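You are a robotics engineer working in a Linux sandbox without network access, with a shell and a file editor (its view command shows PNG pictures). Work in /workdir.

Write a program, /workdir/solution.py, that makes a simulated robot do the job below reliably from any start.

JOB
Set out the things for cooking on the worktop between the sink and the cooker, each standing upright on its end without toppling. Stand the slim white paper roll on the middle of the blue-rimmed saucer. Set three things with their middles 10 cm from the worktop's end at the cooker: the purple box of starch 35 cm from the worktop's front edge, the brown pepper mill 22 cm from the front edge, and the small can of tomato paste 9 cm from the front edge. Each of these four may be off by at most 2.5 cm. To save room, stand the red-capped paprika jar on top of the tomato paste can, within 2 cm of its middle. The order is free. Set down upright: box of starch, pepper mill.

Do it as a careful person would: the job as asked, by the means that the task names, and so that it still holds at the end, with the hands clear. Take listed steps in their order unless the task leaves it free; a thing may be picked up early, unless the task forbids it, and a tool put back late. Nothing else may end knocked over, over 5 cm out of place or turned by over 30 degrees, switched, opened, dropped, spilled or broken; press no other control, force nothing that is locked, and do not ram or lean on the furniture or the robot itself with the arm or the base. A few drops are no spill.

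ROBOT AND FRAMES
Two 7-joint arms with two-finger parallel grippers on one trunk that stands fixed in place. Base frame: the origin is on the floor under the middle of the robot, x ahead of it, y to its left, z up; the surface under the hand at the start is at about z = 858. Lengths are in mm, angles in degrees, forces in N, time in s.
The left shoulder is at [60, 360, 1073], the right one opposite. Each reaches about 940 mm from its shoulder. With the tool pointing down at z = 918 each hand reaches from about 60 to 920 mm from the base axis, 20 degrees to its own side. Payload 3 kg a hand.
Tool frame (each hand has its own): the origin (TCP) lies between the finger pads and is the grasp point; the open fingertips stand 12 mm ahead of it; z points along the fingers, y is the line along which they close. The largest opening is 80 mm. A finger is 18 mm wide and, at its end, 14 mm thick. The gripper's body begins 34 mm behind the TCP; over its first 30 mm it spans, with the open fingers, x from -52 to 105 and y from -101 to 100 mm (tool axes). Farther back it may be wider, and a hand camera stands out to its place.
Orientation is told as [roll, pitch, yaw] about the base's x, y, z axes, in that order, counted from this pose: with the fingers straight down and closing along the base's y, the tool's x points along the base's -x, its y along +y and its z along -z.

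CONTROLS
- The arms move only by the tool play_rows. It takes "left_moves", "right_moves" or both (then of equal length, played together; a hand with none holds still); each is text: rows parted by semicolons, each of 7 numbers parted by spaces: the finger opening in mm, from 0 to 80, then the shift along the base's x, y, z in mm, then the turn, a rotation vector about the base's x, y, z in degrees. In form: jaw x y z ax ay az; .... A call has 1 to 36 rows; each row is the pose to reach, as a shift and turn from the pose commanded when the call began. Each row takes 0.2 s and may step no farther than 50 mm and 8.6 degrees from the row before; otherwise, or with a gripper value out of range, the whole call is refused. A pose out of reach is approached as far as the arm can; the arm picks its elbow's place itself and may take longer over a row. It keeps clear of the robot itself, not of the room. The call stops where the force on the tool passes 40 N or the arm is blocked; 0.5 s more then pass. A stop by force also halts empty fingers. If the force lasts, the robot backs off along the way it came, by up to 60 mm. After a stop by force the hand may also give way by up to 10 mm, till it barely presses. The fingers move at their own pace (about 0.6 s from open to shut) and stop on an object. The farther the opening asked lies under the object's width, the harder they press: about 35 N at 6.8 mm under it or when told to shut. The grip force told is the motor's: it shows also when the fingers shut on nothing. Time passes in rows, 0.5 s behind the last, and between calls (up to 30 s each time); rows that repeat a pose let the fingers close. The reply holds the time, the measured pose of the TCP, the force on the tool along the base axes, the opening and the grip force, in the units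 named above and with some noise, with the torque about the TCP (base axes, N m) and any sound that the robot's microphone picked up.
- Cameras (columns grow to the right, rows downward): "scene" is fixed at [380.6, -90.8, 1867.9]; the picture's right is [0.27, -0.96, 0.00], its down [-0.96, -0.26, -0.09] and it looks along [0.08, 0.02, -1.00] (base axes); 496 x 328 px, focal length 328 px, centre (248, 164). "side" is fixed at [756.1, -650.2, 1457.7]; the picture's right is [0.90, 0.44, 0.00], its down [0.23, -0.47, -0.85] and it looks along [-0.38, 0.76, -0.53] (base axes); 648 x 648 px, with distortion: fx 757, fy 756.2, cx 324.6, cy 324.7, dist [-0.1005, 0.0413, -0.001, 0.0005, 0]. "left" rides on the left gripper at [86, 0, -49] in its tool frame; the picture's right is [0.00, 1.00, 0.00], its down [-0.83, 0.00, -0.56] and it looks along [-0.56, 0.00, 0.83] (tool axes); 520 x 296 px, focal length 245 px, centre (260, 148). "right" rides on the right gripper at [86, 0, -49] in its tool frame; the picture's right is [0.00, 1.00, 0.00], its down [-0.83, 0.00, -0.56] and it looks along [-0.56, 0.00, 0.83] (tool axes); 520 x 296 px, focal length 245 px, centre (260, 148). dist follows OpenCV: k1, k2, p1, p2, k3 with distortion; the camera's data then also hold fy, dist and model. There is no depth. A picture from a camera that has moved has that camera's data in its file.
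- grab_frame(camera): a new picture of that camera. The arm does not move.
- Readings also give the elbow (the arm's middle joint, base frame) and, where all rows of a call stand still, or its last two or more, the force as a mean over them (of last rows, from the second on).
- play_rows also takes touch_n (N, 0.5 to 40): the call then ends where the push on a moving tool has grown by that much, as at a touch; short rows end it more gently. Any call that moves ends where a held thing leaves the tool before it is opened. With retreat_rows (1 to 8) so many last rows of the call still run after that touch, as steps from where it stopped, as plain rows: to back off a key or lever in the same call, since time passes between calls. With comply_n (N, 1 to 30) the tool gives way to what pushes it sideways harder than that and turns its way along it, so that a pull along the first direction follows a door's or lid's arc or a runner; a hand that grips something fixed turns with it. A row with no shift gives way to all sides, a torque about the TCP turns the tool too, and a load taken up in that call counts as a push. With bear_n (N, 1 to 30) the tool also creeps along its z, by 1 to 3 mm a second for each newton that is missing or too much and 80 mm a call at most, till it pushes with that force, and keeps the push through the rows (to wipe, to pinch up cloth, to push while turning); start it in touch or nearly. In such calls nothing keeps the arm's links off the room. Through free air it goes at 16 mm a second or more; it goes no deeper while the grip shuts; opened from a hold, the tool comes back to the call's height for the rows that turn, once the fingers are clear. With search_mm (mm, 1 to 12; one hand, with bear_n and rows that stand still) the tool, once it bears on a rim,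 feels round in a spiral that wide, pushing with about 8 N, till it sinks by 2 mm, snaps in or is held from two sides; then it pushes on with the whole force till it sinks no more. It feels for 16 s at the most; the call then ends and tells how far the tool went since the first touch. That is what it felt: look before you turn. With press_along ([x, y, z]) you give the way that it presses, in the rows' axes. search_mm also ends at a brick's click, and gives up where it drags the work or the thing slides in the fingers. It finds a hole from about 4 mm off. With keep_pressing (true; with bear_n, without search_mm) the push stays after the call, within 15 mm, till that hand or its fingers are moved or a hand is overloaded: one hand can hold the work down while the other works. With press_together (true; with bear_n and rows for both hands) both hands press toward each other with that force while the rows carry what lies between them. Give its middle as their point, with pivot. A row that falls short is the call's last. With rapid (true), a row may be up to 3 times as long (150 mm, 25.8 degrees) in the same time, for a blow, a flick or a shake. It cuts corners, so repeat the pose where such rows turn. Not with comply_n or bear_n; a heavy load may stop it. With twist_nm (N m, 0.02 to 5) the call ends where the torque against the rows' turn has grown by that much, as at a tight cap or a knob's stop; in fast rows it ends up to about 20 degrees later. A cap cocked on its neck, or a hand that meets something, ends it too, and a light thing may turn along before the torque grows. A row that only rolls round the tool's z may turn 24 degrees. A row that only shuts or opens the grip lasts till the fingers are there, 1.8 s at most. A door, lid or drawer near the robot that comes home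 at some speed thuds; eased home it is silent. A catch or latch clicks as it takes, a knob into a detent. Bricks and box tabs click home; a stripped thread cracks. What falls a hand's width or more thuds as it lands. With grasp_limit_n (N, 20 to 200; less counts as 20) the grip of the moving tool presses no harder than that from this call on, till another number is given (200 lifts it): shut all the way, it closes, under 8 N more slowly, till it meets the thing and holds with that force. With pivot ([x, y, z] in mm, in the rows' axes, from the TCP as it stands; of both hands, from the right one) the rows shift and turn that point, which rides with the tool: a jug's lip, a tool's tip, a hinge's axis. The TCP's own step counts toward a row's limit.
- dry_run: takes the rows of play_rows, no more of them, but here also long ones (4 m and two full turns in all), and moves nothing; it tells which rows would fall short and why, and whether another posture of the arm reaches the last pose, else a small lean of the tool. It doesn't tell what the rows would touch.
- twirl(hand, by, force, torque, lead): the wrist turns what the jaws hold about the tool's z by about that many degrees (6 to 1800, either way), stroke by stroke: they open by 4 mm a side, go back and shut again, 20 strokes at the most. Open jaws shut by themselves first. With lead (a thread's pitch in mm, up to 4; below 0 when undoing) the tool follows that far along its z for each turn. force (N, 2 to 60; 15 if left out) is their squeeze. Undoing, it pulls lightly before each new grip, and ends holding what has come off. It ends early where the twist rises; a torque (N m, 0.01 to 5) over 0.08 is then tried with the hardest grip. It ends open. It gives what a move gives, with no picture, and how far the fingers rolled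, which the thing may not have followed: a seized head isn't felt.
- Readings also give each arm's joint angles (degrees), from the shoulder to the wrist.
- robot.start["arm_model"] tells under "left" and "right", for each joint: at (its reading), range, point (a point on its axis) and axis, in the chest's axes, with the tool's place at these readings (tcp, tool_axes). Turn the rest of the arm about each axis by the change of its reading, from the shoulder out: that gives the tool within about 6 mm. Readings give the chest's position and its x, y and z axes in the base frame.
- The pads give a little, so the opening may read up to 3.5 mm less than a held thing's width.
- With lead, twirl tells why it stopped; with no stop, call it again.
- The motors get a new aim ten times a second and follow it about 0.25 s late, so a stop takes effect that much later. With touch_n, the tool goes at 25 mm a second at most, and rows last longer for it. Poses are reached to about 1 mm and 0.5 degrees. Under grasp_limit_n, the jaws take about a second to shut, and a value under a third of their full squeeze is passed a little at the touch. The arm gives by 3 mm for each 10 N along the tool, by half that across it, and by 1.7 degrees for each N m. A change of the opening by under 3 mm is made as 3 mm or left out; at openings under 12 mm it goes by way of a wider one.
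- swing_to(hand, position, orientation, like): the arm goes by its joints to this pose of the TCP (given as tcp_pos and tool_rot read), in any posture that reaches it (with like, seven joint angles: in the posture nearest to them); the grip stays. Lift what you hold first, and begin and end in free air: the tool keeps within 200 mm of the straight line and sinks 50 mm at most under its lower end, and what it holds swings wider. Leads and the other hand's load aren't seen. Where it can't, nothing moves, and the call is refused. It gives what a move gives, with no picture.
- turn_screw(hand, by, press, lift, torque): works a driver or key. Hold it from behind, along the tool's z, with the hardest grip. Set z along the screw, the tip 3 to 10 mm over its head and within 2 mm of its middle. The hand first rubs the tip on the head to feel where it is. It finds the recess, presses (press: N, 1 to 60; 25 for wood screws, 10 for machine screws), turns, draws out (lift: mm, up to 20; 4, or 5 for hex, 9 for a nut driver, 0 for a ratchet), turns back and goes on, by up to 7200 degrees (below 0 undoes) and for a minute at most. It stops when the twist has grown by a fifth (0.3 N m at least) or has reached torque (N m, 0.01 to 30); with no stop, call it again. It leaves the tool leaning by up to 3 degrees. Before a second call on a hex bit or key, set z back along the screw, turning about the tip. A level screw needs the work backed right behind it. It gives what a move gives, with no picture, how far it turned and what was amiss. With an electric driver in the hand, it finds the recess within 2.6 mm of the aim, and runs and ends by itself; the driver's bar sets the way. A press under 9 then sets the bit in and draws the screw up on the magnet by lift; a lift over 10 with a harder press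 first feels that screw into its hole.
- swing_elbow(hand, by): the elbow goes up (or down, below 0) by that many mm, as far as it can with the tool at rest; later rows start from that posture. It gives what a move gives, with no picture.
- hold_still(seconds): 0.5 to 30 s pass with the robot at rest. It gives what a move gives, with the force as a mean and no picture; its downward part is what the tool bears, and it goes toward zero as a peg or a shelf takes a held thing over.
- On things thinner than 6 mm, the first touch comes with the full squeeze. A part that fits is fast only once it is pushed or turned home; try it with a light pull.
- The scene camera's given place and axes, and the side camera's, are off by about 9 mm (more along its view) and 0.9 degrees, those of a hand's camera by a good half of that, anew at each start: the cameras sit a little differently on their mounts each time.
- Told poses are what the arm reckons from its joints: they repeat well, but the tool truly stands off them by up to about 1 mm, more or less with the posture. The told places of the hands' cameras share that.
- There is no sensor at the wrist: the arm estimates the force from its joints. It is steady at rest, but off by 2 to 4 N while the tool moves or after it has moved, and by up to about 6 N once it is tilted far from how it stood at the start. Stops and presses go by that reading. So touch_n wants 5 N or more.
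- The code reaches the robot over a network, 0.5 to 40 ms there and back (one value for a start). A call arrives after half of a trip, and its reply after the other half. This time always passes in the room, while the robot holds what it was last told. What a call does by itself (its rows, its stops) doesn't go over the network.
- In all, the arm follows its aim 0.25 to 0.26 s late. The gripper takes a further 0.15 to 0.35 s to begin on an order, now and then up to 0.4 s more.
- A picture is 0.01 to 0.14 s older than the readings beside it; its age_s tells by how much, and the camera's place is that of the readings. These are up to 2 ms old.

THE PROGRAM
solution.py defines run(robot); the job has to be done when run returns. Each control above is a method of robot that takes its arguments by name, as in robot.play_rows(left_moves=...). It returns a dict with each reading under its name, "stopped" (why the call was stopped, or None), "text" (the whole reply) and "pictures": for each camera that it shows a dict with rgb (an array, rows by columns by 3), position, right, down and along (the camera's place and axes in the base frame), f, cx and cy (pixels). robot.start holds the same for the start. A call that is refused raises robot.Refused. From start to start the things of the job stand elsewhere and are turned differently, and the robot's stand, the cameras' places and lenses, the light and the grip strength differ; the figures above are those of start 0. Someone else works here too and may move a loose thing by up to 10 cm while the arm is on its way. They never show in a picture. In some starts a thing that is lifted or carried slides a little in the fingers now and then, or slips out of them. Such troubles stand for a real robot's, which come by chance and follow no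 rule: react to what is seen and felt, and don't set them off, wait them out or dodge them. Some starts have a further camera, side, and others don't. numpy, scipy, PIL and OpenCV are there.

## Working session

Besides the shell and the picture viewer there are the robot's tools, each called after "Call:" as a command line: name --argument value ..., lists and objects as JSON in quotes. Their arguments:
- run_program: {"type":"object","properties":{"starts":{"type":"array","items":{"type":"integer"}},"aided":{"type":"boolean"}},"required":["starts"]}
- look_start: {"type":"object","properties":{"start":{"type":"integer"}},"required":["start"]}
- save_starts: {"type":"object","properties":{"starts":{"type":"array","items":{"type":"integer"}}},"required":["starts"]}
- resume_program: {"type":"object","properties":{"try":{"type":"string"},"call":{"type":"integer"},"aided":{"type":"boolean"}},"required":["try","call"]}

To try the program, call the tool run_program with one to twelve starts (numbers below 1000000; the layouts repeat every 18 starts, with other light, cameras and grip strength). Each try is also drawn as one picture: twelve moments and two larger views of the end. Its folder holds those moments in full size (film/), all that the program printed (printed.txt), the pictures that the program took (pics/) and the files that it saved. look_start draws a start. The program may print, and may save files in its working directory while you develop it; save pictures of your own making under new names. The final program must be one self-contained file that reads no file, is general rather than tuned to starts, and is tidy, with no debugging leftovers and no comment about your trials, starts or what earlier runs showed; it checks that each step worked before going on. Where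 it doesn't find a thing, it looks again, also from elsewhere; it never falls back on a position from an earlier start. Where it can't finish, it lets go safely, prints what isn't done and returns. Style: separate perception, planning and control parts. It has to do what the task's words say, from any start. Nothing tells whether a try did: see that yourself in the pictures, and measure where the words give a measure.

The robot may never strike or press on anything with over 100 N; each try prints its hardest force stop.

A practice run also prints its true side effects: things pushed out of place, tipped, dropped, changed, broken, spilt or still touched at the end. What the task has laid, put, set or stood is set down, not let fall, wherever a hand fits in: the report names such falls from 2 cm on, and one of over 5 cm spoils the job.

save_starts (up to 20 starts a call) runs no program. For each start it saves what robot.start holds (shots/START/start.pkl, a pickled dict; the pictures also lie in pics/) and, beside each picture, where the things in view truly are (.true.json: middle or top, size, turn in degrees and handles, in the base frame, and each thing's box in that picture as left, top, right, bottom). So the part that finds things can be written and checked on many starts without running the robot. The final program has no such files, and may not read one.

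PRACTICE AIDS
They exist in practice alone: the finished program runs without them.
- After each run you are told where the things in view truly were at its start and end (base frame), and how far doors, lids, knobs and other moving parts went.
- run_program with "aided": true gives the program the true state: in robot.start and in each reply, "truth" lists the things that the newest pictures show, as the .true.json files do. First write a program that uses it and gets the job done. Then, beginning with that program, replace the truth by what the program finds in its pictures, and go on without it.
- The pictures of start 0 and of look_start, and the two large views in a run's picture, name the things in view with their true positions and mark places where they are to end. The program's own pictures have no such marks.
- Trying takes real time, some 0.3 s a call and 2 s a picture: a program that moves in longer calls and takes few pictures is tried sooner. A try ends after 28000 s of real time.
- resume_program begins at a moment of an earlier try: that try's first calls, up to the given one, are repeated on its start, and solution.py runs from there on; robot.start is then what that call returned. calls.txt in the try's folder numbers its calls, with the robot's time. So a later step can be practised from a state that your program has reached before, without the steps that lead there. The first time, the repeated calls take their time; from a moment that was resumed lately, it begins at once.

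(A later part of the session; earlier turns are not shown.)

```bash
cd /workdir; cat src/d_percep*
```

```text
# ======================================================================================
# Perception
# ======================================================================================

# Colours as the mean and spread of (log R/G, log B/G, log brightness), all relative to the
# worktop in the same picture, which takes out the light and the camera's colour cast.
COLOURS = {
    "worktop": ((0.01, -0.01, -0.05), (0.04, 0.04, 0.30)),
    "white": ((-0.08, 0.065, 0.38), (0.035, 0.035, 0.27)),
    "cream": ((-0.04, -0.02, 0.25), (0.04, 0.04, 0.25)),
    "dark": ((-0.07, 0.06, -0.85), (0.06, 0.08, 0.55)),
    "purple": ((0.06, 0.52, -0.28), (0.06, 0.15, 0.30)),
    "blue": ((-0.17, 0.27, 0.10), (0.07, 0.14, 0.30)),
    "red": ((0.95, 0.0, -0.55), (0.28, 0.06, 0.30)),
    "tomato": ((0.95, -0.18, -0.62), (0.22, 0.06, 0.27)),
    "pale red": ((0.30, -0.02, -0.15), (0.12, 0.055, 0.25)),
    "pink": ((0.30, 0.10, 0.10), (0.12, 0.04, 0.25)),
    "paprika": ((0.48, -0.08, -0.65), (0.13, 0.06, 0.25)),
    "brown": ((0.24, -0.19, -0.68), (0.065, 0.07, 0.30)),
    "maroon": ((0.45, 0.16, -0.95), (0.17, 0.07, 0.35)),
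}
OTHER_COLOUR = 0.25  # density of all colours that are none of these
MODEL_ERROR = 1.0  # by which the true outline of a thing may differ from its shape's


class Mount:
    """How a hand's camera sits off its told pose (in its axes), and how it shows the worktop."""

    SPREAD = np.array([5, 5, 6, 0.5, 0.5, 0.5])

    def __init__(self):
        self.offset = np.zeros(6)
        self.reference = None
        self.casts = []

    @property
    def pose(self):
        return Pose(self.offset[:3], turn(self.offset[3:]))

    def note_worktop(self, samples, patches):
        """Renew the worktop's colour from samples that lie in the numbered patches of a picture.

        The brightness changes from picture to picture; the cast does not.
        """
        casts = np.log(samples[:, ::2] / samples[:, 1:2])
        self.casts.append(np.median(casts, 0))
        bare = norm(casts - np.median(self.casts, 0)) < 0.08
        if len(set(patches[bare])) > 90:
            bare = norm(casts - np.median(casts[bare], 0)) < 0.05
            self.reference = np.median(samples[bare], 0)


class View:
    """One picture of a hand's camera, with its colours classified."""

    def __init__(self, picture, mount, robot_balls, worktop_points, things):
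        axes = np.column_stack([picture[name] for name in ("right", "down", "along")])
        self.told = Pose(picture["position"], Rotation.from_matrix(axes).as_matrix())
        self.mount, self.robot_balls = mount, robot_balls
        self.f, self.centre = picture["f"], np.array([picture["cx"], picture["cy"]]) - 0.5
        self.rgb = picture["rgb"].astype(np.float32) + 4
        self.size = self.rgb.shape[:2]
        self.aim()
        self._classify(*self.lookup(worktop_points, self.depth_map(things)))

    def aim(self):
        """Take over the mount's offset, and note where the robot is in the way."""
        self.pose = self.told @ self.mount.pose
        self.robot_depth = np.full(self.size, np.inf, np.float32)
        directions = unit(grid(*[(-1, 0, 1)] * 3))
        for ball in self.robot_balls[np.argsort(-self.project(self.robot_balls[:, :3])[1])]:
            self._fill(self.robot_depth, ball[:3] + directions * ball[3] * 1.05)

    def _fill(self, depth_map, points):
        pixels, depths = self.project(points)
        ahead = depths > 15
        if ahead.any():
            hull = cv2.convexHull(np.round(pixels[ahead]).astype(np.int32))
            cv2.fillConvexPoly(depth_map, hull, float(depths[ahead].mean()))

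    def depth_map(self, things):
        """The depth of the robot and of the things (a dict of poses) at each pixel."""
        nearest = self.robot_depth.copy()
        for name, pose in things.items():
            layer = np.full(self.size, np.inf, np.float32)
            corners = SHAPES[name].corners
            slices = [pose(corners[np.abs(corners[:, 2] - z) <= 20])
                      for z in np.arange(10, SHAPES[name].height + 10, 20)]
            for points in sorted(slices, key=lambda s: -self.project(s)[1].mean()):
                self._fill(layer, points)
            np.minimum(nearest, layer, out=nearest)
        return nearest

    def _classify(self, rows, columns, seen):
        """Rate each pixel's colour against that of the bare worktop at the given pixels."""
        smooth = cv2.GaussianBlur(self.rgb, (0, 0), 0.8)
        if seen.sum() > 100:
            self.mount.note_worktop(smooth[rows, columns][seen],
                                    (rows // 10 * self.size[1] + columns // 10)[seen])
        reference = self.mount.reference
        if reference is None:
            reference = np.median(smooth, (0, 1))
        self.tone = cv2.GaussianBlur(self.rgb, (0, 0), 0.6) / reference
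        logs = np.log(smooth / reference)
        self.features = np.dstack([logs[..., ::2] - logs[..., 1:2], logs.mean(-1)])
        density = {name: (1 + (((self.features - np.float32(mean)) / np.float32(spread)) ** 2)
                          .sum(-1) / 10) ** -6.5 / (15 * np.float32(np.prod(spread)))
                   for name, (mean, spread) in COLOURS.items()}
        total = sum(density.values()) + OTHER_COLOUR
        self.colours = {name: value / total for name, value in density.items()}
        self.paints = np.stack([sum((self.colours[c] for c in colours), 0 * total)
                                for colours, _ in PAINTS.values()])

    def project(self, points):
        local = self.pose.local(points)
        depths = local[..., 2]
        return local[..., :2] * (self.f / np.maximum(depths, 1))[..., None] + self.centre, depths

    def lookup(self, points, depth_map):
        """The points' rows and columns, and which of them are in plain view."""
        pixels, depths = self.project(points)
        pixels = np.round(pixels).astype(np.int32)
        columns = np.clip(pixels[..., 0], 2, self.size[1] - 3)
        rows = np.clip(pixels[..., 1], 2, self.size[0] - 3)
        seen = ((columns == pixels[..., 0]) & (rows == pixels[..., 1]) & (depths > 15)
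                & (depth_map[rows, columns] > depths))
        return rows, columns, seen


def sample(image, pixels):
    pixels = pixels.astype(np.float32)
    return cv2.remap(image, pixels[..., 0], pixels[..., 1], cv2.INTER_LINEAR,
                     borderMode=cv2.BORDER_REPLICATE)


def colour_scores(view, depth_map, shape, axes, places):
    """For each place, how well the picture shows the shape's paints there: -1 to 1."""
    weights = np.cumsum(norm(shape.areas) * PAINT_WEIGHTS[shape.paints])
    faces = np.searchsorted(weights, (np.arange(151) + 0.5) / 151 * weights[-1])
    points = (shape.points[faces] @ axes.T + places[:, None]).astype(np.float32)
    facing = np.maximum(unit(view.pose.p - places - axes[:, 2] * shape.height / 2)
                        @ (unit(shape.areas[faces]) @ axes.T).T, 0)
    rows, columns, seen = view.lookup(points, depth_map)
    fit = 2 * view.paints[shape.paints[faces], rows, columns] - 1
    return (facing * seen * fit).sum(1) / facing.sum(1)


@dataclass
class Edges:
    """Points on a shape's visible edges, and where a picture shows each along its normal."""

    points: np.ndarray
    normals: np.ndarray
    pixels: np.ndarray
    lengths: np.ndarray
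    weights: np.ndarray


def visible_edges(view, depth_map, shape, pose):
    """Outlines and borders between paints: indices, outward normals in the picture, paints."""
    eye = pose.local(view.pose.p)
    front = ((eye - shape.points) * shape.areas).sum(1) > 0
    a, b = shape.edge_faces.T
    telling = PAINT_WEIGHTS[shape.paints] * front
    inner = np.where(telling[a] >= telling[b], a, b)
    index = np.flatnonzero((telling[inner] > 0)
                           & ((front[a] != front[b]) | (shape.paints[a] != shape.paints[b])))
    points = shape.edge_points[index]
    index = index[view.lookup(pose(points), depth_map)[2] & ~shape.hides(points, eye)]
    points, inner = shape.edge_points[index], inner[index]
    planes = np.cross(shape.edge_vectors[index], points - eye)
    planes *= np.sign(((points - shape.points[inner]) * planes).sum(1))[:, None]
    return index, unit((planes @ pose.R.T @ view.pose.R)[:, :2]), shape.paints[inner]


def match_edges(view, depth_map, shape, pose, reach):
    """Look for each visible edge within `reach` mm of where the pose puts it."""
    index, normals, paints = visible_edges(view, depth_map, shape, pose)
    points = shape.edge_points[index]
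    pixels, depths = view.project(pose(points))
    if not len(index):
        return Edges(points, normals, pixels, depths, depths)
    lengths = norm(view.project(pose(points + shape.edge_vectors[index]))[0] - pixels)
    reach = np.clip(reach * view.f / depths, 2.5, 20)[:, None]
    steps = np.arange(-2 * int(reach.max()) - 6, 2 * int(reach.max()) + 7) / 2
    lines = pixels[:, None] + normals[:, None] * steps[:, None]
    along = normals[:, None, ::-1] * [1, -1]
    tone = sum(sample(view.tone, lines + k * along) for k in (-1, 0, 1)) / 3
    slope = norm(np.gradient(tone, 0.5, axis=1))
    inside = np.zeros(slope.shape)
    for paint in np.unique(paints):
        inside[paints == paint] = sample(view.paints[paint], lines[paints == paint])
    before, after = np.roll(slope, 1, 1), np.roll(slope, -1, 1)
    strength = (np.tanh(slope / 0.15) * np.roll(inside, 3, 1) * (1 - 0.7 * np.roll(inside, -4, 1))
                * (slope >= before) * (slope > after) * (np.abs(steps) <= reach))
    best = (np.arange(len(index)), np.argmax(strength / (1 + (steps / reach) ** 2), 1))
    bend = np.minimum(before[best] + after[best] - 2 * slope[best], -1e-6)
    offsets = steps[best[1]] + np.clip((before[best] - after[best]) / bend / 4, -0.25, 0.25)
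    lengths = np.minimum(lengths, 6) / 6 * np.minimum(PAINT_WEIGHTS[paints], 1)
    return Edges(points, normals, pixels + normals * offsets[:, None], lengths,
                 lengths * np.minimum(strength[best] / 0.4, 1))


def edge_errors(view, pose, edges):
    """The edges' errors in pixels, and their derivatives by the thing's and the mount's pose."""
    points = pose(edges.points)
    local = view.pose.local(points)
    errors = ((view.project(points)[0] - edges.pixels) * edges.normals).sum(1)
    slopes = np.column_stack([edges.normals, -(edges.normals * local[:, :2]).sum(1) / local[:, 2]])
    slopes *= view.f / local[:, 2:]
    outer = slopes @ view.pose.R.T
    return (errors, np.hstack([outer, np.radians(np.cross(points - pose.p, outer))]),
            -np.hstack([slopes, np.radians(np.cross(local, slopes))]))


def robust_weights(edges, errors, scale):
    return edges.weights / (1 + (errors / scale) ** 2) ** 2


def refine(views, depth_maps, shape, pose, freedom, reaches=(8, 4, 2)):
    """Fit the pose to the edges. The columns of `freedom` are the likely shifts and turns."""
    amounts = np.zeros(freedom.shape[1])
    for reach in reaches:
        matches = [match_edges(v, d, shape, pose, reach) for v, d in zip(views, depth_maps)]
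        for scale in (3 * reach, reach, reach / 2, reach / 2):
            normal, pull = np.eye(len(amounts)), amounts.copy()
            for view, edges in zip(views, matches):
                errors, by_pose, _ = edge_errors(view, pose, edges)
                slopes = by_pose @ freedom
                doubt = 1 + (MODEL_ERROR * norm(by_pose[:, :3])) ** 2
                weighted = slopes.T * robust_weights(edges, errors, max(scale, 1.5)) / doubt
                normal += weighted @ slopes
                pull += weighted @ errors
            step = -np.linalg.solve(normal, pull)
            amounts += step
            pose = pose.moved(*np.split(freedom @ step, 2))
    return pose


@dataclass
class Sighting:
    """A pose, how well the pictures bear it out (0 to 1), and in how many full views' worth."""

    pose: Pose
    quality: float
    shown: float

    @property
    def sure(self):
        return self.quality > 0.52 and self.shown > 0.3

    @property
    def plausible(self):
        return self.quality > 0.42 and self.shown > 0.3

    @property
    def hidden(self):
        return self.shown < 0.45

    @property
    def belied(self):
        return self.quality < 0.36 and not self.hidden

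    @property
    def evidence(self):
        return (self.quality - 0.3) * np.sqrt(self.shown)

    def beats(self, other):
        """Whether it is so much better that the other, earlier one must be given up."""
        if other.hidden and (self.quality < 0.72 or self.shown < 0.8):
            return False
        return self.quality > other.quality + 0.11 and self.evidence > other.evidence + 0.08


def judge(views, depth_maps, shape, pose):
    """Compare the colours and edges that the pose predicts with those in the views."""
    points, normals = pose(shape.points), unit(shape.areas) @ pose.R.T
    weights = PAINT_WEIGHTS[shape.paints]
    telling = norm(shape.areas) * weights * (weights >= 0.5)
    total = shown = 0.0
    for view, depth_map in zip(views, depth_maps):
        rows, columns, seen = view.lookup(points, depth_map)
        cosines = (unit(view.pose.p - points) * normals).sum(1)
        facing = telling * seen * np.maximum(cosines - 0.15, 0)
        edges = match_edges(view, depth_map, shape, pose, 2)
        if edges.lengths.sum() < 2 or not facing.any():
            continue
        share = min(facing.sum() / (0.12 * telling.sum()), 1)
        colour = np.average(view.paints[shape.paints, rows, columns], weights=facing)
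        tolerance = np.maximum(2.0, 2.5 * view.f / view.project(pose(edges.points))[1])
        errors = edge_errors(view, pose, edges)[0]
        outline = robust_weights(edges, errors, tolerance).sum() / edges.lengths.sum()
        total += share * np.sqrt(colour * outline)
        shown += share
    return Sighting(pose, total / max(shown, 1e-6), shown)


def freedom_of(shifts=(0, 0, 0), turns=(0, 0, 0), axes=np.eye(3)):
    """Likely shifts along and turns about the given axes, for refine()."""
    return np.kron(np.eye(2), axes) * np.r_[shifts, turns]


def search(views, depth_maps, shape, layouts, freedom, tries=3, spread=9):
    """The best sighting among `layouts`: pairs of an orientation and places for the origin."""
    def scores(axes, places):
        return sum(colour_scores(v, d, shape, axes, places) for v, d in zip(views, depth_maps))

    places = np.vstack([p for _, p in layouts])
    owners = np.concatenate([np.full(len(p), i) for i, (_, p) in enumerate(layouts)])
    values = np.concatenate([scores(*layout) for layout in layouts])
    sightings = []
    for _ in range(tries):
        best = np.argmax(values)
        if values[best] < 0.05 and sightings:
            break
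        axes = layouts[owners[best]][0]
        nearby = places[best] + grid(*[range(-spread, spread + 1, 3)] * 2, [0])
        near_values = scores(axes, nearby)
        start = Pose(nearby[near_values > near_values.max() - 0.02].mean(0), axes)
        sightings.append(judge(views, depth_maps, shape,
                               refine(views, depth_maps, shape, start, freedom)))
        alike = np.array([norm(turn_vector(other @ axes.T)) < 7 + 3 * spread
                          for other, _ in layouts])
        values[alike[owners] & (norm(places - places[best]) < 7 + 1.5 * spread)] = -np.inf
    return max(sightings, key=lambda sighting: sighting.evidence)


def calibrate(views, things, reach):
    """Fit the cameras' mounts and the places and common height of the things to all views.

    Returns the things' new poses.
    """
    names, mounts = list(things), list({id(v.mount): v.mount for v in views}.values())
    things, matches = dict(things), []
    for view, name in itertools.product(views, names):
        shape = SHAPES[name]
        depth_map = view.depth_map({n: p for n, p in things.items() if n != name})
        pose = refine([view], [depth_map], shape, things[name], freedom_of((6, 6, 3)), (reach, 3))
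        near = norm(pose.p - things[name].p) < 3 * reach
        if near and judge([view], [depth_map], shape, pose).sure:
            matches.append((view, name, match_edges(view, depth_map, shape, pose, 2)))
    first_mount = 3 * len(names) + 1
    stiffness = np.r_[np.tile([1e-3, 1e-3, 1e-3], len(names)), 1e-2,
                      np.tile(Mount.SPREAD ** -2.0, len(mounts))]
    for scale in np.geomspace(3 * reach, 1.5, 10):
        normal = np.diag(stiffness)
        pull = stiffness * np.r_[np.zeros(first_mount), np.concatenate([m.offset for m in mounts])]
        for view, name, edges in matches:
            errors, by_pose, by_mount = edge_errors(view, things[name], edges)
            slopes = np.column_stack([by_pose[:, :2], by_pose[:, 5] * (not SHAPES[name].round),
                                      by_pose[:, 2], by_mount])
            index = np.r_[3 * names.index(name) + np.arange(3), first_mount - 1,
                          first_mount + 6 * mounts.index(view.mount) + np.arange(6)]
            weighted = slopes.T * robust_weights(edges, errors, scale)
            normal[np.ix_(index, index)] += weighted @ slopes
            pull[index] += weighted @ errors
        step = -np.linalg.solve(normal, pull)
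        for name, (x, y, yaw) in zip(names, step[:first_mount - 1].reshape(-1, 3)):
            things[name] = things[name].moved((x, y, step[first_mount - 1]), (0, 0, yaw))
        for mount, change in zip(mounts, step[first_mount:].reshape(-1, 6)):
            mount.offset += change
        for view in views:
            view.pose = view.told @ view.mount.pose
    for view in views:
        view.aim()
    return things
```

```bash
cd /workdir; cat src/e_scene*
```

```text
NOSE_WIDTH = 19  # of the warmer, brighter strip along the worktop's front edge


def colour_profile(views, frame, across, along, axis):
    """Median colour features over lines on the worktop's plane, `across` its `axis` (0 or 1)."""
    points = grid(across, along, [0])[:, [axis, 1 - axis, 2]].reshape(len(across), -1, 3)
    points, layers = frame(points), []
    for view in views:
        seen = view.lookup(points, view.robot_depth)[2]
        layers.append(np.ma.masked_array(sample(view.features, view.project(points)[0]),
                                         np.repeat(~seen[..., None], 3, -1)))
    samples = np.ma.concatenate(layers, 1)
    profile = np.ma.median(samples, 1).filled(np.nan)
    profile[samples[..., 0].count(1) < 10] = np.nan
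    return profile


def window(profile, start, stop):
    """At each index, the profile's mean from `start` to `stop` steps further on."""
    return np.mean([np.roll(profile, -k, 0) for k in range(start, stop)], 0)


def find_worktop(views, guess, reach):
    """The worktop's frame near a guess, or None.

    Its origin is the front corner at the cooker, x runs to the wall and y to the sink.
    """
    across, best = np.arange(-reach - 80, reach + 80.0), (0.4, None)
    within = np.abs(across) <= reach
    for skew in np.linspace(-1, 1, 17) * reach / 25:
        frame = guess.moved(rotation=skew * UP)
        profile = colour_profile(views, frame, across, np.arange(60, 560, 5), 0)
        step = (window(profile, NOSE_WIDTH - 9, NOSE_WIDTH - 1)
                - window(profile, NOSE_WIDTH + 2, NOSE_WIDTH + 10)) / (0.04, -0.04, 0.12)
        cast = window(norm(profile[:, :2]), NOSE_WIDTH + 2, 70)
        response = np.nan_to_num((step.mean(1) + step.min(1)) / 2 * np.exp(-(cast / 0.05) ** 2))
        if response[within].max() > best[0]:
            edge = across[np.argmax(response * within)]
            best = response[within].max(), frame @ Pose((edge, 0, 0))
    if best[1] is None:
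        return None
    profile = colour_profile(views, best[1], across, np.arange(40, 300, 4), 1)
    cooler = window(profile, -70, -20) - window(profile, 5, 55)
    cooler = np.clip((cooler[:, 1] - cooler[:, 0]) / 0.2, 0, 1)
    even = np.exp(-(window(norm(profile[:, :2]), 5, 55) / 0.05) ** 2)
    gap = window(profile, -5, -1)[:, 2]
    rise = np.minimum(window(profile, 1, 5), window(profile, 4, 20))[:, 2] - gap
    response = np.nan_to_num(cooler * even * rise) * within
    return best[1] @ Pose((0, across[np.argmax(response)], 0)) if response.max() > 0.08 else None


def tilt_of(pose):
    return angle_between(pose.R[:, 2], UP)


def middle_of(name, pose):
    return pose((0, 0, SHAPES[name].height / 2))


def displacement(name, before, after):
    """How far any part of the thing has gone; a turn that leaves it alike does not count."""
    shape = SHAPES[name]
    ends = [0 * UP, shape.height * UP]
    turned = 0 if shape.round else norm(np.cross(before.R[:, 0], after.R[:, 0])) * shape.radius
    return max(norm(before(ends) - after(ends)).max(), turned)


class Scene:
    """Where the worktop and the things are, kept up to date from views."""

    AREA = (10, 520), (10, 700)  # of the worktop, in its frame, where things are looked for
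    SUPPORTS = {"roll": ("saucer", 8.0), "jar": ("can", 70.0)}  # stands on what, how high
    SHIFT_REACH = 125  # within which someone else may put a thing
    NOISE = 8  # by which a thing may seem to move without having moved

    def __init__(self, worktop):
        self.worktop = worktop
        self.things = {}
        self.ghosts = {}  # former poses of things that seem to have moved or gone
        self.cloth = np.zeros((0, 3))

    def spots(self, step):
        return self.worktop(grid(*[np.arange(low, high, step) for low, high in self.AREA], [0]))

    def others(self, name):
        return {other: pose for other, pose in self.things.items() if other != name}

    def moved_since(self, before):
        """The names of the things that no longer have the poses of that earlier dict."""
        return {name for name, pose in before.items() if name not in self.things
                or displacement(name, pose, self.things[name]) > self.NOISE}

    def _standing(self, name):
        shape = SHAPES[name]
        if not shape.round:
            return [(turn(yaw * UP), self.spots(14)) for yaw in range(0, 180, 18)]
        places = self.spots(9)
        support, height = self.SUPPORTS.get(name, (None, 0))
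        if support in self.things and tilt_of(self.things[support]) < 10:
            offsets = grid(*[range(-24, 25, 6)] * 2, [height])
            beside = (norm(places - self.things[support].p)
                      > min(SHAPES[support].radius, 40) + shape.radius - 10)
            places = np.vstack([places[beside], self.things[support].p + offsets])
        return [(np.eye(3), places)]

    def _lying(self, name):
        shape, layouts = SHAPES[name], []
        for roll in (0,) if shape.round else (0, 90):
            for heading in range(0, 360, 15):
                axes = turn(heading * UP) @ turn([0, 90, 0]) @ turn(roll * UP)
                lift = shape.half[roll // 90] * UP - axes[:, 2] * shape.height / 2
                layouts.append((axes, self.spots(14) + lift))
        return layouts

    def _depth_maps(self, name, views):
        return [view.depth_map(self.others(name)) for view in views]

    def find_standing(self, name, views, tries=3, near=None):
        shape, layouts = SHAPES[name], self._standing(name)
        if near is not None:
            gaps = norm((layouts[0][1] - near)[:, :2])
            layouts = [(axes, places[gaps < gaps.min() + self.SHIFT_REACH])
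                       for axes, places in layouts]
        return search(views, self._depth_maps(name, views), shape, layouts,
                      freedom_of((8, 8, 0), (0, 0, 0 if shape.round else 8)), tries)

    def find_leaning(self, name, views, upright):
        """The sighting of a thing that stands askew near the given pose."""
        shape, maps = SHAPES[name], self._depth_maps(name, views)
        freedom = freedom_of((8, 8, 4), (5, 5, 0 if shape.round else 5))
        pose = refine(views, maps, shape, upright, freedom, (16, 8, 4, 2))
        return judge(views, maps, shape, pose)

    def find_lying(self, name, views):
        return search(views, self._depth_maps(name, views), SHAPES[name], self._lying(name),
                      freedom_of((8, 8, 4), (3, 3, 8)), tries=5)

    def find_roughly(self, views):
        """Note the things that stand on the worktop, from cameras not yet calibrated."""
        for name in SHAPES:
            sighting = self.find_standing(name, views)
            if sighting.quality > 0.3 and sighting.pose.p[2] < self.worktop.p[2] + 5:
                self.things[name] = sighting.pose

    def follow(self, name, views):
        """The thing's sighting near its last pose."""
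        shape, pose, maps = SHAPES[name], self.things[name], self._depth_maps(name, views)
        if tilt_of(pose) < 1:
            freedom = freedom_of((0.6, 0.6, 0), (0, 0, 0 if shape.round else 1))
        else:
            freedom = freedom_of((0.6, 0.6, 0.3), (0.3, 0.3, 0.6))
        return judge(views, maps, shape, refine(views, maps, shape, pose, freedom, (6, 3, 2)))

    def find_anywhere(self, name, views, thorough):
        best = self.find_standing(name, views, 7 if thorough else 3)
        if thorough and best.quality < 0.64 and name != "saucer":
            for fallen in self.find_leaning(name, views, best.pose), self.find_lying(name, views):
                if fallen.evidence > best.evidence + 0.08 and fallen.quality > best.quality + 0.08:
                    best = fallen
        return best

    def find_shifted(self, name, views, thorough):
        return self.find_standing(name, views, 5 if thorough else 3, self.things[name].p)

    def _renew(self, views, names, find):
        """Fit the things to the views. Returns the names of those made out, and of those gone.

        A thing keeps its pose unless `find` offers one that fits clearly better.
        """
        kept = {name: self.follow(name, views) for name in names if name in self.things}
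        found, gone = set(), set()
        for name in sorted(names, key=lambda n: -kept[n].quality if n in kept else 0):
            old = best = kept.get(name)
            if old is None or old.hidden or old.quality < 0.78:
                new = find(name, views, old is None or not old.hidden and old.quality < 0.6)
                if new.sure and (old is None or new.beats(old)):
                    best = new
            if best and best.plausible:
                if old and displacement(name, self.things[name], best.pose) > self.NOISE:
                    self.ghosts.setdefault(name, self.things[name])
                self.things[name] = best.pose
                found.add(name)
            elif old and old.belied:
                gone.add(name)
        return found, gone

    def update(self, views):
        """Find all things anew, wherever they are. Returns the names of those made out."""
        found, gone = self._renew(views, SHAPES, self.find_anywhere)
        self.ghosts.update({name: self.things.pop(name) for name in gone})
        return found

    def track(self, views, names):
        """Follow the things while an arm is under way. Returns those moved, and those gone."""
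        before = dict(self.things)
        gone = self._renew(views, names, self.find_shifted)[1]
        return self.moved_since(before), gone

    def settle(self, name, pose):
        """Note that a thing let go at that pose stands upright on what is under it."""
        support, height = self.SUPPORTS.get(name, (None, 0))
        borne = support in self.things and norm((pose.p - self.things[support].p)[:2]) < 25
        self.things[name] = Pose(np.r_[pose.p[:2], self.worktop.p[2] + height * borne],
                                 turn((heading_of(pose.R[:, 1]) - 90) * UP))

    def find_held(self, name, views, tool, grip, opening):
        """The sighting of a held thing: at `grip` in the tool's frame, unless it has clearly
        slid or swung in the fingers.
        """
        shape, layouts = SHAPES[name].squeezed(opening + PAD_GIVE), []
        slides = grid([0], [0], np.arange(-36, 7, 3))
        for swing in range(-90, 91, 5) if tilt_of(tool @ grip) > 20 else range(-25, 26, 5):
            pose = tool @ Pose(R=turn([0, swing, 0])) @ grip
            layouts.append((pose.R, pose(slides)))
        maps = self._depth_maps(name, views)
        freedom = freedom_of((3, 1, 6), (1, 3, 0 if shape.round else 2), tool.R)
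        kept = judge(views, maps, shape, tool @ grip)
        near = judge(views, maps, shape, refine(views, maps, shape, kept.pose, freedom))
        far = search(views, maps, shape, layouts, freedom, spread=0)
        best = far if far.evidence > near.evidence + 0.02 else near
        return best if best.sure and best.quality > kept.quality + 0.08 else kept

    def find_cloth(self, views):
        """Mark the spots of the worktop that all views show covered by the dark red rag."""
        spots = self.spots(15) + 15 * UP
        red, seen = np.zeros(len(spots)), np.zeros(len(spots))
        for view in views:
            rows, columns, plain = view.lookup(spots, view.depth_map(self.things))
            red += plain * (view.colours["maroon"][rows, columns] > 0.3)
            seen += plain
        self.cloth = spots[(red >= 2) & (red > 0.7 * seen)]
```

```bash
cd /workdir; cat src/f_plan*
```

```text
# ======================================================================================
# Planning
# ======================================================================================

TITLES = {"roll": "paper roll", "box": "box of starch", "mill": "pepper mill",
          "can": "tomato paste can", "jar": "paprika jar", "saucer": "saucer"}
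# From the worktop's front edge and from its end at the cooker.
GOAL_SPOTS = {"box": (350, 100), "mill": (220, 100), "can": (90, 100)}
TOLERANCES = {"roll": 15, "box": 16, "mill": 16, "can": 16, "jar": 12}

# The kitchen's fittings, as lower and upper corners in the worktop's frame.
FITTINGS = np.array([
    [(280, -20, 585), (700, 1400, 1500)],  # wall cupboard
    [(245, -20, 620), (300, 1400, 900)],  # its handles
    [(80, -700, 780), (700, 0, 1500)],  # cooker hood
    [(505, -700, 0), (700, 1400, 600)],  # wall and the utensils on it
    [(440, 520, 0), (700, 1400, 600)],  # colander and chopping board
    [(340, 680, 0), (700, 1400, 300)],  # mixer tap
    [(0, 900, 0), (700, 1400, 350)],  # drinking water tap
    [(-20, -700, -50), (600, -25, 28)],  # pan grate
    [(200, -700, 0), (600, -200, 300)],  # kettle
], float)
SINK = (270, 780), 240  # middle and radius

# Stances of the right hand in the worktop's frame; the left hand's are their mirror images.
REST = (50, -120, 420, 50, 12)
LOOKOUTS = [(120, 120, 330, 0, -18), (170, 150, 330, 95, 0), (50, 280, 400, 0, 12),
            (140, 330, 350, -45, -5)]
MIRROR_AT = 300

ENOUGH_ROOM, LEAST_ROOM = 35.0, 5.0
CARRY_HEIGHT = 25.0
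BLOCKED = 1000.0


def own_stance(worktop, hand, stance):
    x, y, z, yaw, lean = stance
    if hand == "left":
        y, yaw = 2 * MIRROR_AT - y, -yaw
    return np.r_[worktop((x, y, z)), yaw + heading_of(worktop.R[:, 0]), lean]


def support_of(name):
    """The thing that it is to stand on, or None."""
    return Scene.SUPPORTS.get(name, (None,))[0]


def goal_of(name, worktop, things):
    """Where the thing's foot belongs."""
    if name in GOAL_SPOTS:
        return worktop((*GOAL_SPOTS[name], 0))
    support, height = Scene.SUPPORTS[name]
    return things[support].p + height * UP


def unfinished(scene):
    """The things that do not yet stand as the job asks."""
    names = []
    for name, tolerance in TOLERANCES.items():
        if {name, support_of(name)} <= {*scene.things, None} and support_of(name) not in names:
            off = scene.things[name].p - goal_of(name, scene.worktop, scene.things)
            if tilt_of(scene.things[name]) < 5 and norm(off[:2]) < tolerance and abs(off[2]) < 8:
                continue
        names.append(name)
    return names


def crowding(room):
    """The cost of having so little room."""
    return (np.maximum(ENOUGH_ROOM - room, 0) / 9) ** 2 + 40 * np.maximum(LEAST_ROOM - room, 0)


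def likeness(stances, failed):
    """The cost of stances for being like one that has not worked."""
    return 15 * np.exp(-norm((stances - failed) / (60, 60, 60, 40, 15)) ** 2)


class Space:
    """The room that one arm has among the fittings, the resting arm and the given things."""

    def __init__(self, scene, arms, hand, things):
        self.worktop, self.arm = scene.worktop, arms[hand]
        self.things = [*things.items(), *[(n, p) for n, p in scene.ghosts.items() if n in things]]
        self.cloth = cKDTree(scene.cloth) if len(scene.cloth) else None
        idle = other_hand(hand)
        rest = tool_pose(own_stance(scene.worktop, idle, REST))
        balls = np.vstack([placed(hand_balls(OPEN), rest.p, rest.R),
                           arms[idle].balls(rest.p, rest.R)[:3]])
        centres = scene.worktop.local(balls[:, :3])
        self.boxes = [*FITTINGS, ((centres - balls[:, 3:]).min(0), (centres + balls[:, 3:]).max(0))]

    def _distances(self, balls):
        """From each row of balls to the nearest obstacle other than the worktop."""
        flat = balls.reshape(-1, 4)
        points, radii = self.worktop.local(flat[:, :3]), flat[:, 3]
        lows, highs = points.T - radii - ENOUGH_ROOM, points.T + radii + ENOUGH_ROOM
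        room = np.full(len(flat), ENOUGH_ROOM)

        def near(low, high):
            index = np.flatnonzero((lows[2] < high[2]) & (highs[2] > low[2]))
            for k in (0, 1):
                index = index[(lows[k, index] < high[k]) & (highs[k, index] > low[k])]
            return index

        def note(index, distances):
            room[index] = np.minimum(room[index], distances - radii[index])

        for low, high in self.boxes:
            index = near(low, high)
            note(index, norm(points[index] - np.clip(points[index], low, high)))
        for name, pose in self.things:
            ends = self.worktop.local(pose([0 * UP, SHAPES[name].height * UP]))
            index = near(ends.min(0) - SHAPES[name].radius, ends.max(0) + SHAPES[name].radius)
            note(index, SHAPES[name].distance(pose.local(flat[index, :3])))
        if self.cloth is not None:  # soft: better avoided, but never in the way
            spots = self.worktop.local(self.cloth.data)
            index = near(spots.min(0) - 25, spots.max(0) + 25)
            note(index, np.maximum(self.cloth.query(flat[index, :3])[0] - 25, radii[index] + 15))
        return room.reshape(balls.shape[:-1]).min(-1)

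    def heights(self, balls):
        """Of each row of balls over the worktop."""
        return (balls[..., 2] - balls[..., 3]).min(-1) - self.worktop.p[2]

    def room(self, stances, opening, load=None):
        """The least clearance at each stance; `load` is balls in the tool's frame."""
        places, axes = stances[:, :3], tool_axes(stances)
        balls = np.concatenate([placed(hand_balls(opening), places, axes),
                                self.arm.balls(places, axes)], 1)
        limits = [self._distances(balls), 2 * self.heights(balls),
                  LEAST_ROOM + 3 * self.arm.spare_reach(places, axes)]
        if load is not None:
            balls = placed(load, places, axes)
            limits += [self._distances(balls), 3 * self.heights(balls) + 15]
        return np.min(limits, 0)

    def room_for(self, name, pose):
        """The clearance round a thing that stands there."""
        return self._distances(placed(SHAPES[name].balls, pose.p, pose.R))


def dense(corners):
    return np.vstack([corners[0], legs(corners, 7)])


class Route:
    """The best way between two stances, searched on a lattice of places.

    `room(stances)` is the clearance at each stance, and `strain(stances)` a further cost per mm.
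    The tool turns evenly on the way.
    """

    STEP = 20.0

    def __init__(self, worktop, start, end, heights, room, strain):
        self.room, self.strain = room, strain
        ends = worktop.local([start[:3], end[:3]])
        lows = np.minimum(ends.min(0)[:2], (40, 40))
        highs = np.maximum(ends.max(0)[:2] + 40, (420, 520))
        xs, ys = [np.arange(low, high, self.STEP) for low, high in zip(lows, highs)]
        places = np.vstack([worktop(grid(xs, ys, heights)), start[:3], end[:3]])
        done, left = norm(places - start[:3]), norm(places - end[:3])
        shares = done / np.maximum(done + left, 1e-6)
        shares[-1] = 1
        stances = np.column_stack([places, start[3:] + shares[:, None] * (end[3:] - start[3:])])
        tolls = self._toll(stances)

        nodes = np.arange(len(places) - 2).reshape(len(xs), len(ys), len(heights))
        pairs = []
        for offset in [o for o in itertools.product((-1, 0, 1), repeat=3) if o > (0, 0, 0)]:
            here = tuple(slice(max(-k, 0), n - max(k, 0)) for k, n in zip(offset, nodes.shape))
            there = tuple(slice(max(k, 0), n - max(-k, 0)) for k, n in zip(offset, nodes.shape))
            pairs.append(np.stack([nodes[here].ravel(), nodes[there].ravel()]))
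        for node, distances in ((nodes.size, done), (nodes.size + 1, left)):
            pairs.append(np.stack([np.full(6, node), np.argsort(distances[:-2])[:6]]))
        a, b = np.hstack(pairs)
        costs = (norm(places[a] - places[b]) + 1e-3) * (tolls[a] + tolls[b]) / 2
        graph = sparse.csr_matrix((costs, (a, b)), shape=(len(places),) * 2)
        totals, previous = csgraph.dijkstra(graph, False, nodes.size, return_predecessors=True)
        chain = [nodes.size + 1]
        while chain[-1] != nodes.size:
            chain.append(previous[chain[-1]])
        self.stances, self.cost = stances[chain[::-1]], totals[-1]

    def _toll(self, stances):
        return 1 + self.strain(stances) + crowding(self.room(stances))

    def _price(self, start, end):
        return self._toll(dense([start, end])).mean() * (norm(end[:3] - start[:3]) + 3)

    def corners(self):
        """The way with its needless corners cut."""
        stances = self.stances
        totals = np.cumsum([0] + [self._price(a, b) for a, b in zip(stances, stances[1:])])
        kept = [0]
        while kept[-1] < len(stances) - 1:
            i = kept[-1]
            kept.append(next(j for j in range(len(stances) - 1, i, -1) if j == i + 1 or
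                             self._price(stances[i], stances[j]) <= totals[j] - totals[i]))
        return stances[kept]

    def safe_corners(self):
        """The corners, or None if the way is tighter anywhere than is safe."""
        corners = self.corners()
        room = self.room(dense(corners))
        return corners if room.min() >= min(LEAST_ROOM, room[0] - 1) else None


def stance_for(grip, foot, yaws):
    """The stances, one per yaw, in which a thing held with `grip` stands upright on `foot`."""
    lean = np.degrees(np.arctan2(-grip.R[0, 2], -grip.R[2, 2]))
    stances = grid([0], [0], [0], yaws, [lean])
    stances[:, :3] = foot - tool_axes(stances) @ grip.p
    return stances


def grip_at(stance, pose):
    """The thing's pose in the tool's frame once the fingers have centred and squared it."""
    grip = tool_pose(stance).inverse() @ pose
    axis, across = unit(grip.R[:, 2] * [1, 0, 1]), np.array([0.0, 1.0, 0.0])
    axes = np.column_stack([np.cross(across, axis), across, axis])
    grasped = (0, 0, -grip.p @ grip.R[:, 2])
    return Pose(grip(grasped) * [1, 0, 1] - axes @ grasped, axes)


def following(stance, name, before, after):
    """The grasping stance, shifted and turned with a thing that is found a little off."""
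    upright = tilt_of(before) < 25
    axis = 0 if upright else 2
    swing = wrapped(2 * (heading_of(after.R[:, axis]) - heading_of(before.R[:, axis]))) / 2
    return np.r_[after(before.local(stance[:3])),
                 stance[3] + (0 if upright and SHAPES[name].round else swing), stance[4]]


@dataclass
class Move:
    """Take a thing at the stance `pick` and stand it on `foot` with the tool at `yaw`."""

    name: str
    hand: str
    pick: np.ndarray
    grip: Pose
    foot: np.ndarray
    yaw: float
    cost: float
    way: np.ndarray = None
    final: bool = True  # to its goal, not just out of the way
    grounded: bool = False  # it has been set down there

    @property
    def place(self):
        return stance_for(self.grip, self.foot, [self.yaw])[0]


@dataclass
class Step:
    """One thing's turn in an order: the layout then, and what is known of its cost."""

    things: dict
    options: list
    cost: float
    move: Move = None


class Planner:
    """Chooses the order, the hand, the grasp and the way."""

    # The gripper's face and the camera, which must stay off the thing that is grasped.
    PALM = np.vstack([grid(range(-30, 31, 6), (-20, 0, 20), [-34]), [(85, 0, -34), (105, 0, -34)]])

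    def __init__(self, scene, arms):
        self.scene, self.arms = scene, arms
        self.failures = []  # moves that have not worked
        self.waiting = {}  # parked thing: the thing that it has made room for
        self.relayed = set()  # things that were parked to be taken anew

    def space(self, hand, things):
        return Space(self.scene, self.arms, hand, things)

    # ---- grasps

    def _grasps(self, name, pose, hand):
        """Groups of grasps that hold the thing alike: (cost, stances)."""
        shape, (low, high) = SHAPES[name], YAW_RANGES[hand]
        upright = tilt_of(pose) < 25
        if shape.round and upright:
            yaw_groups = [np.arange(low, high + 1, 15.0)]
        else:
            across = unit(np.cross(UP, pose.R[:, 2])) if shape.round else pose.R[:, 1]
            yaws = heading_of(across) - 90 + np.arange(-360, 541, 180)
            yaw_groups = [[yaw] for yaw in yaws if low <= yaw <= high and abs(across[2]) < 0.3]
        # Each entry of `aims` is a cost and points to grasp at, the deepest first.
        if upright:
            depths = np.arange(shape.grip_depth, 13, -2)
            leans, aims = (0, 8, 16, 24, 34), [(0, pose(grid([0], [0], shape.height - depths)))]
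        else:
            rises = grid([0], [0], (0, 4, 8) if shape.round else (18, 24, 28))
            levers = (0, shape.height / 6, shape.height / 2 - 24, shape.height / 2 - 16)
            leans = range(-45, 46, 15)
            aims = [((lever / 30) ** 2, pose((shape.height / 2 + lever) * UP) + rises)
                    for lever in levers]
        for yaws, lean, (cost, points) in itertools.product(yaw_groups, leans, aims):
            for point in points:
                stances = grid(*point[:, None], yaws, [lean])
                if shape.distance(pose.local(tool_pose(stances[0])(self.PALM))).min() > 4:
                    yield cost + (lean / 14) ** 2 * upright, stances
                    break

    def hover(self, name, pose, stances):
        """The stances raised till the fingertips are well above the thing."""
        top = pose(SHAPES[name].corners)[:, 2].max()
        return raised(stances, top + 32 - np.atleast_2d(stances)[0, 2])

    def _stance_costs(self, space, name, pose, stances):
        hover = self.hover(name, pose, stances)
        room = np.minimum(space.room(stances, OPEN), space.room(hover, OPEN))
        facing = heading_of(stances[:, :3] - space.arm.shoulder) / 2
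        costs = crowding(room) + ((stances[:, 3] - facing) / 75) ** 2
        return np.where(room < LEAST_ROOM, BLOCKED, costs)

    def options(self, name, things, foot):
        """Ways to take the thing and stand it on `foot`, the cheapest first."""
        pose, moves = things[name], []
        others = {n: p for n, p in things.items() if n != name}
        for hand in HANDS:
            space = self.space(hand, others)
            yaws = np.arange(YAW_RANGES[hand][0], YAW_RANGES[hand][1] + 1, 15.0)
            for cost, picks in self._grasps(name, pose, hand):
                pick_costs = self._stance_costs(space, name, pose, picks)
                if pick_costs.min() >= BLOCKED:
                    continue
                places = stance_for(grip_at(picks[0], pose), foot, yaws)
                if abs(places[0, 4]) > 95:
                    continue
                costs = (cost + pick_costs[:, None] + ((picks[:, 3:4] - yaws) / 90) ** 2
                         + self._stance_costs(space, name, Pose(foot), places))
                for failed in self.failures:
                    if (failed.name, failed.hand) == (name, hand):
                        costs += likeness(picks, failed.pick)[:, None]
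                        costs += likeness(places, failed.place)
                i, j = np.unravel_index(np.argmin(costs), costs.shape)
                grip = grip_at(picks[i], pose)
                move = Move(name, hand, picks[i], grip, foot, yaws[j], costs[i, j])
                move.cost += self.foot_cost(move, others)
                if move.cost < BLOCKED:
                    moves.append(move)
        return sorted(moves, key=lambda move: move.cost)

    def _support(self, name, foot):
        on_worktop = foot[2] < self.scene.worktop.p[2] + 5
        return None if on_worktop else support_of(name)

    def foot_cost(self, move, others):
        """The cost of the room that the thing has at its new place."""
        around = {n: p for n, p in others.items() if n != self._support(move.name, move.foot)}
        room = self.space(move.hand, around).room_for(move.name, tool_pose(move.place) @ move.grip)
        return BLOCKED if room < LEAST_ROOM else crowding(room)

    def lift(self, name, foot):
        """How far a thing must rise from that foot to be carried."""
        return CARRY_HEIGHT + (10 if self._support(name, foot) == "saucer" else 0)

    # ---- ways

    def carry_route(self, move, start, others):
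        """The way for a held thing to just over its new place: low, and wide of the others."""
        shape, space = SHAPES[move.name], self.space(move.hand, others)
        load = placed(shape.balls, move.grip.p, move.grip.R)
        end = raised(move.place, self.lift(move.name, move.foot))

        def room(stances):
            return space.room(stances, shape.grip_width, load)

        def strain(stances):
            balls = placed(load, stances[:, :3], tool_axes(stances))
            return np.abs(space.heights(balls) - CARRY_HEIGHT) / 12

        hang = move.place[2] - move.foot[2]
        heights = hang + CARRY_HEIGHT + np.array([0, 22, 45, 70, 100, 135, 185, 230])
        if abs(start[4] - end[4]) > 45:
            heights = np.r_[np.arange(start[2] - space.worktop.p[2], heights[0] - 10, 25), heights]
        return Route(space.worktop, start, end, heights, room, strain)

    def free_route(self, hand, start, end):
        """The way for an empty hand: above the things, as far as the arm and the cupboard allow."""
        space = self.space(hand, self.scene.things)

        def room(stances):
            return space.room(stances, OPEN)

        def strain(stances):
            return np.maximum(space.worktop.p[2] + 270 - stances[:, 2], 0) / 20

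        return Route(space.worktop, start, end, np.arange(60, 421, 30), room, strain)

    def _routed(self, options, things):
        """The best of the first few options with the cost of its way added, or None."""
        best = None
        for move in options[:4]:
            if best and best.cost < move.cost + 1.5:
                break
            others = {n: p for n, p in things.items() if n != move.name}
            start = raised(move.pick, self.lift(move.name, things[move.name].p))
            route = self.carry_route(move, start, others)
            detour = route.cost - norm(move.place[:3] - start[:3])
            move = replace(move, cost=move.cost + detour / 150)
            if best is None or move.cost < best.cost:
                move.way = route.safe_corners()
                best = best if move.way is None else move
        return best

    def find_landing(self, move, start):
        """Fit the move to the thing as it is held at `start`; park it if its place is taken.

        Returns whether there is a way.
        """
        others = self.scene.others(move.name)
        space = self.space(move.hand, others)
        yaws = np.arange(YAW_RANGES[move.hand][0], YAW_RANGES[move.hand][1] + 1, 15.0)
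        spare_spots = self._parking_spots(move.name, GOAL_SPOTS, 0)
        for k, foot in enumerate(itertools.chain([move.foot], spare_spots)):
            places = stance_for(move.grip, foot, yaws)
            costs = (self._stance_costs(space, move.name, Pose(foot), places)
                     + ((yaws - start[3]) / 90) ** 2 - 2 * (yaws == move.yaw))
            for j in np.argsort(costs)[:4]:
                trial = replace(move, foot=foot, yaw=yaws[j])
                if costs[j] + self.foot_cost(trial, others) < BLOCKED - 2:
                    way = self.carry_route(trial, start, others).safe_corners()
                    if way is not None:
                        move.foot, move.yaw, move.way = foot, yaws[j], way
                        move.final &= k == 0
                        return True
        return False

    # ---- order

    def next_move(self, names):
        """The next move for the named things, or None if nothing can be done for them."""
        things = self.scene.things
        names = [name for name in names if {name, support_of(name)} <= {*things, None}]
        self.waiting = {name: cause for name, cause in self.waiting.items() if cause in names}
        while names:
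            ready = [name for name in names if not {name, support_of(name)} & set(self.waiting)]
            order, moves = self._best_order(ready or names)
            for name in [name for name, move in zip(order, moves) if move is None]:
                if support_of(name) not in names and not self._direct_move(name, things):
                    moves[0] = self._make_room(name, names) or moves[0]
                    break
            if moves[0]:
                return moves[0]
            names = [name for name in names if order[0] not in (name, support_of(name))]
            self.waiting = {name: cause for name, cause in self.waiting.items() if cause in names}
        return None

    def _direct_move(self, name, things):
        goal = goal_of(name, self.scene.worktop, things)
        return self._routed(self.options(name, things, goal), things)

    def _best_order(self, names):
        """The cheapest order, and its moves; None stands for a thing that is stuck by then."""
        worktop, steps = self.scene.worktop, {}

        def step(name, done):
            if (name, done) not in steps:
                things = dict(self.scene.things)
                for other in sorted(done):
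                    things[other] = Pose(goal_of(other, worktop, things), worktop.R)
                options = self.options(name, things, goal_of(name, worktop, things))
                steps[name, done] = Step(things, options, options[0].cost if options else BLOCKED)
            return steps[name, done]

        def chain(order):
            return [step(name, frozenset(order[:k])) for k, name in enumerate(order)]

        def price(order):
            """Stuck things, and the delicate stack, are better left till late."""
            costs = [s.cost * (len(order) - k if s.cost >= BLOCKED else 1)
                     for k, s in enumerate(chain(order))]
            return sum(costs) - (order.index("jar") if "jar" in order else 0)

        orders = [order for order in itertools.permutations(names)
                  if not any(support_of(name) in order[k:] for k, name in enumerate(order))]
        while True:
            order = min(orders, key=price)
            unrouted = next((s for s in chain(order) if s.options), None)
            if unrouted is None:
                return order, [s.move for s in chain(order)]
            unrouted.move, unrouted.options = self._routed(unrouted.options, unrouted.things), []
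            unrouted.cost = unrouted.move.cost if unrouted.move else BLOCKED

    def _parking_move(self, name, things, names):
        for foot in self._parking_spots(name, names, 90 if tilt_of(things[name]) < 25 else 0):
            move = self._routed(self.options(name, things, foot), things)
            if move:
                return replace(move, final=False)
        return None

    def _make_room(self, stuck, names):
        """Park the fewest things that keep the stuck one from its goal, or that one itself."""
        things = self.scene.things
        goal, fallen = goal_of(stuck, self.scene.worktop, things), tilt_of(things[stuck]) >= 25
        if fallen and (move := self._parking_move(stuck, things, names)):
            return move
        places = np.array([goal + 20 * UP, middle_of(stuck, things[stuck])])
        gaps = {name: SHAPES[name].distance(things[name].local(places)).min()
                for name in TOLERANCES if name in things and name not in (stuck, support_of(stuck))}
        near = [name for name in sorted(gaps, key=gaps.get) if gaps[name] < 170]
        for group in itertools.chain(*[itertools.combinations(near, k) for k in (1, 2, 3)]):
            rest = {name: pose for name, pose in things.items() if name not in group}
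            if self._direct_move(stuck, rest) or fallen and self._parking_move(stuck, rest, names):
                for name in group:
                    if move := self._parking_move(name, things, names):
                        self.waiting[name] = stuck
                        return move
        if not fallen and stuck not in self.relayed:
            self.relayed.add(stuck)
            return self._parking_move(stuck, things, names)
        return None

    def _parking_spots(self, name, names, least_way):
        """A few free spots of the worktop, off the named things' goals and near its middle."""
        scene = self.scene
        local = grid(np.arange(70, 361, 20), np.arange(70, 481, 20), [0])
        spots = scene.worktop(local)
        gaps = [norm(local[:, :2] - SINK[0]) - SINK[1]]
        gaps += [norm(local[:, :2] - GOAL_SPOTS[n]) - 45 for n in names if n in GOAL_SPOTS]
        gaps += [SHAPES[other].distance(pose.local(spots + 10 * UP))
                 for other, pose in scene.others(name).items()]
        gaps += [norm(spots - spot) - 20 for spot in scene.cloth]
        gaps = np.min(gaps, 0) - SHAPES[name].radius
        away = norm((spots - middle_of(name, scene.things[name]))[:, :2])
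        merit = np.minimum(gaps, 90) - 0.1 * norm(local[:, :2] - (180, 260))
        merit[(gaps < 20) | (away < least_way)] = -np.inf
        for _ in range(4):
            best = np.argmax(merit)
            if np.isfinite(merit[best]):
                yield spots[best]
                merit[norm(spots - spots[best]) < 70] = -np.inf
```

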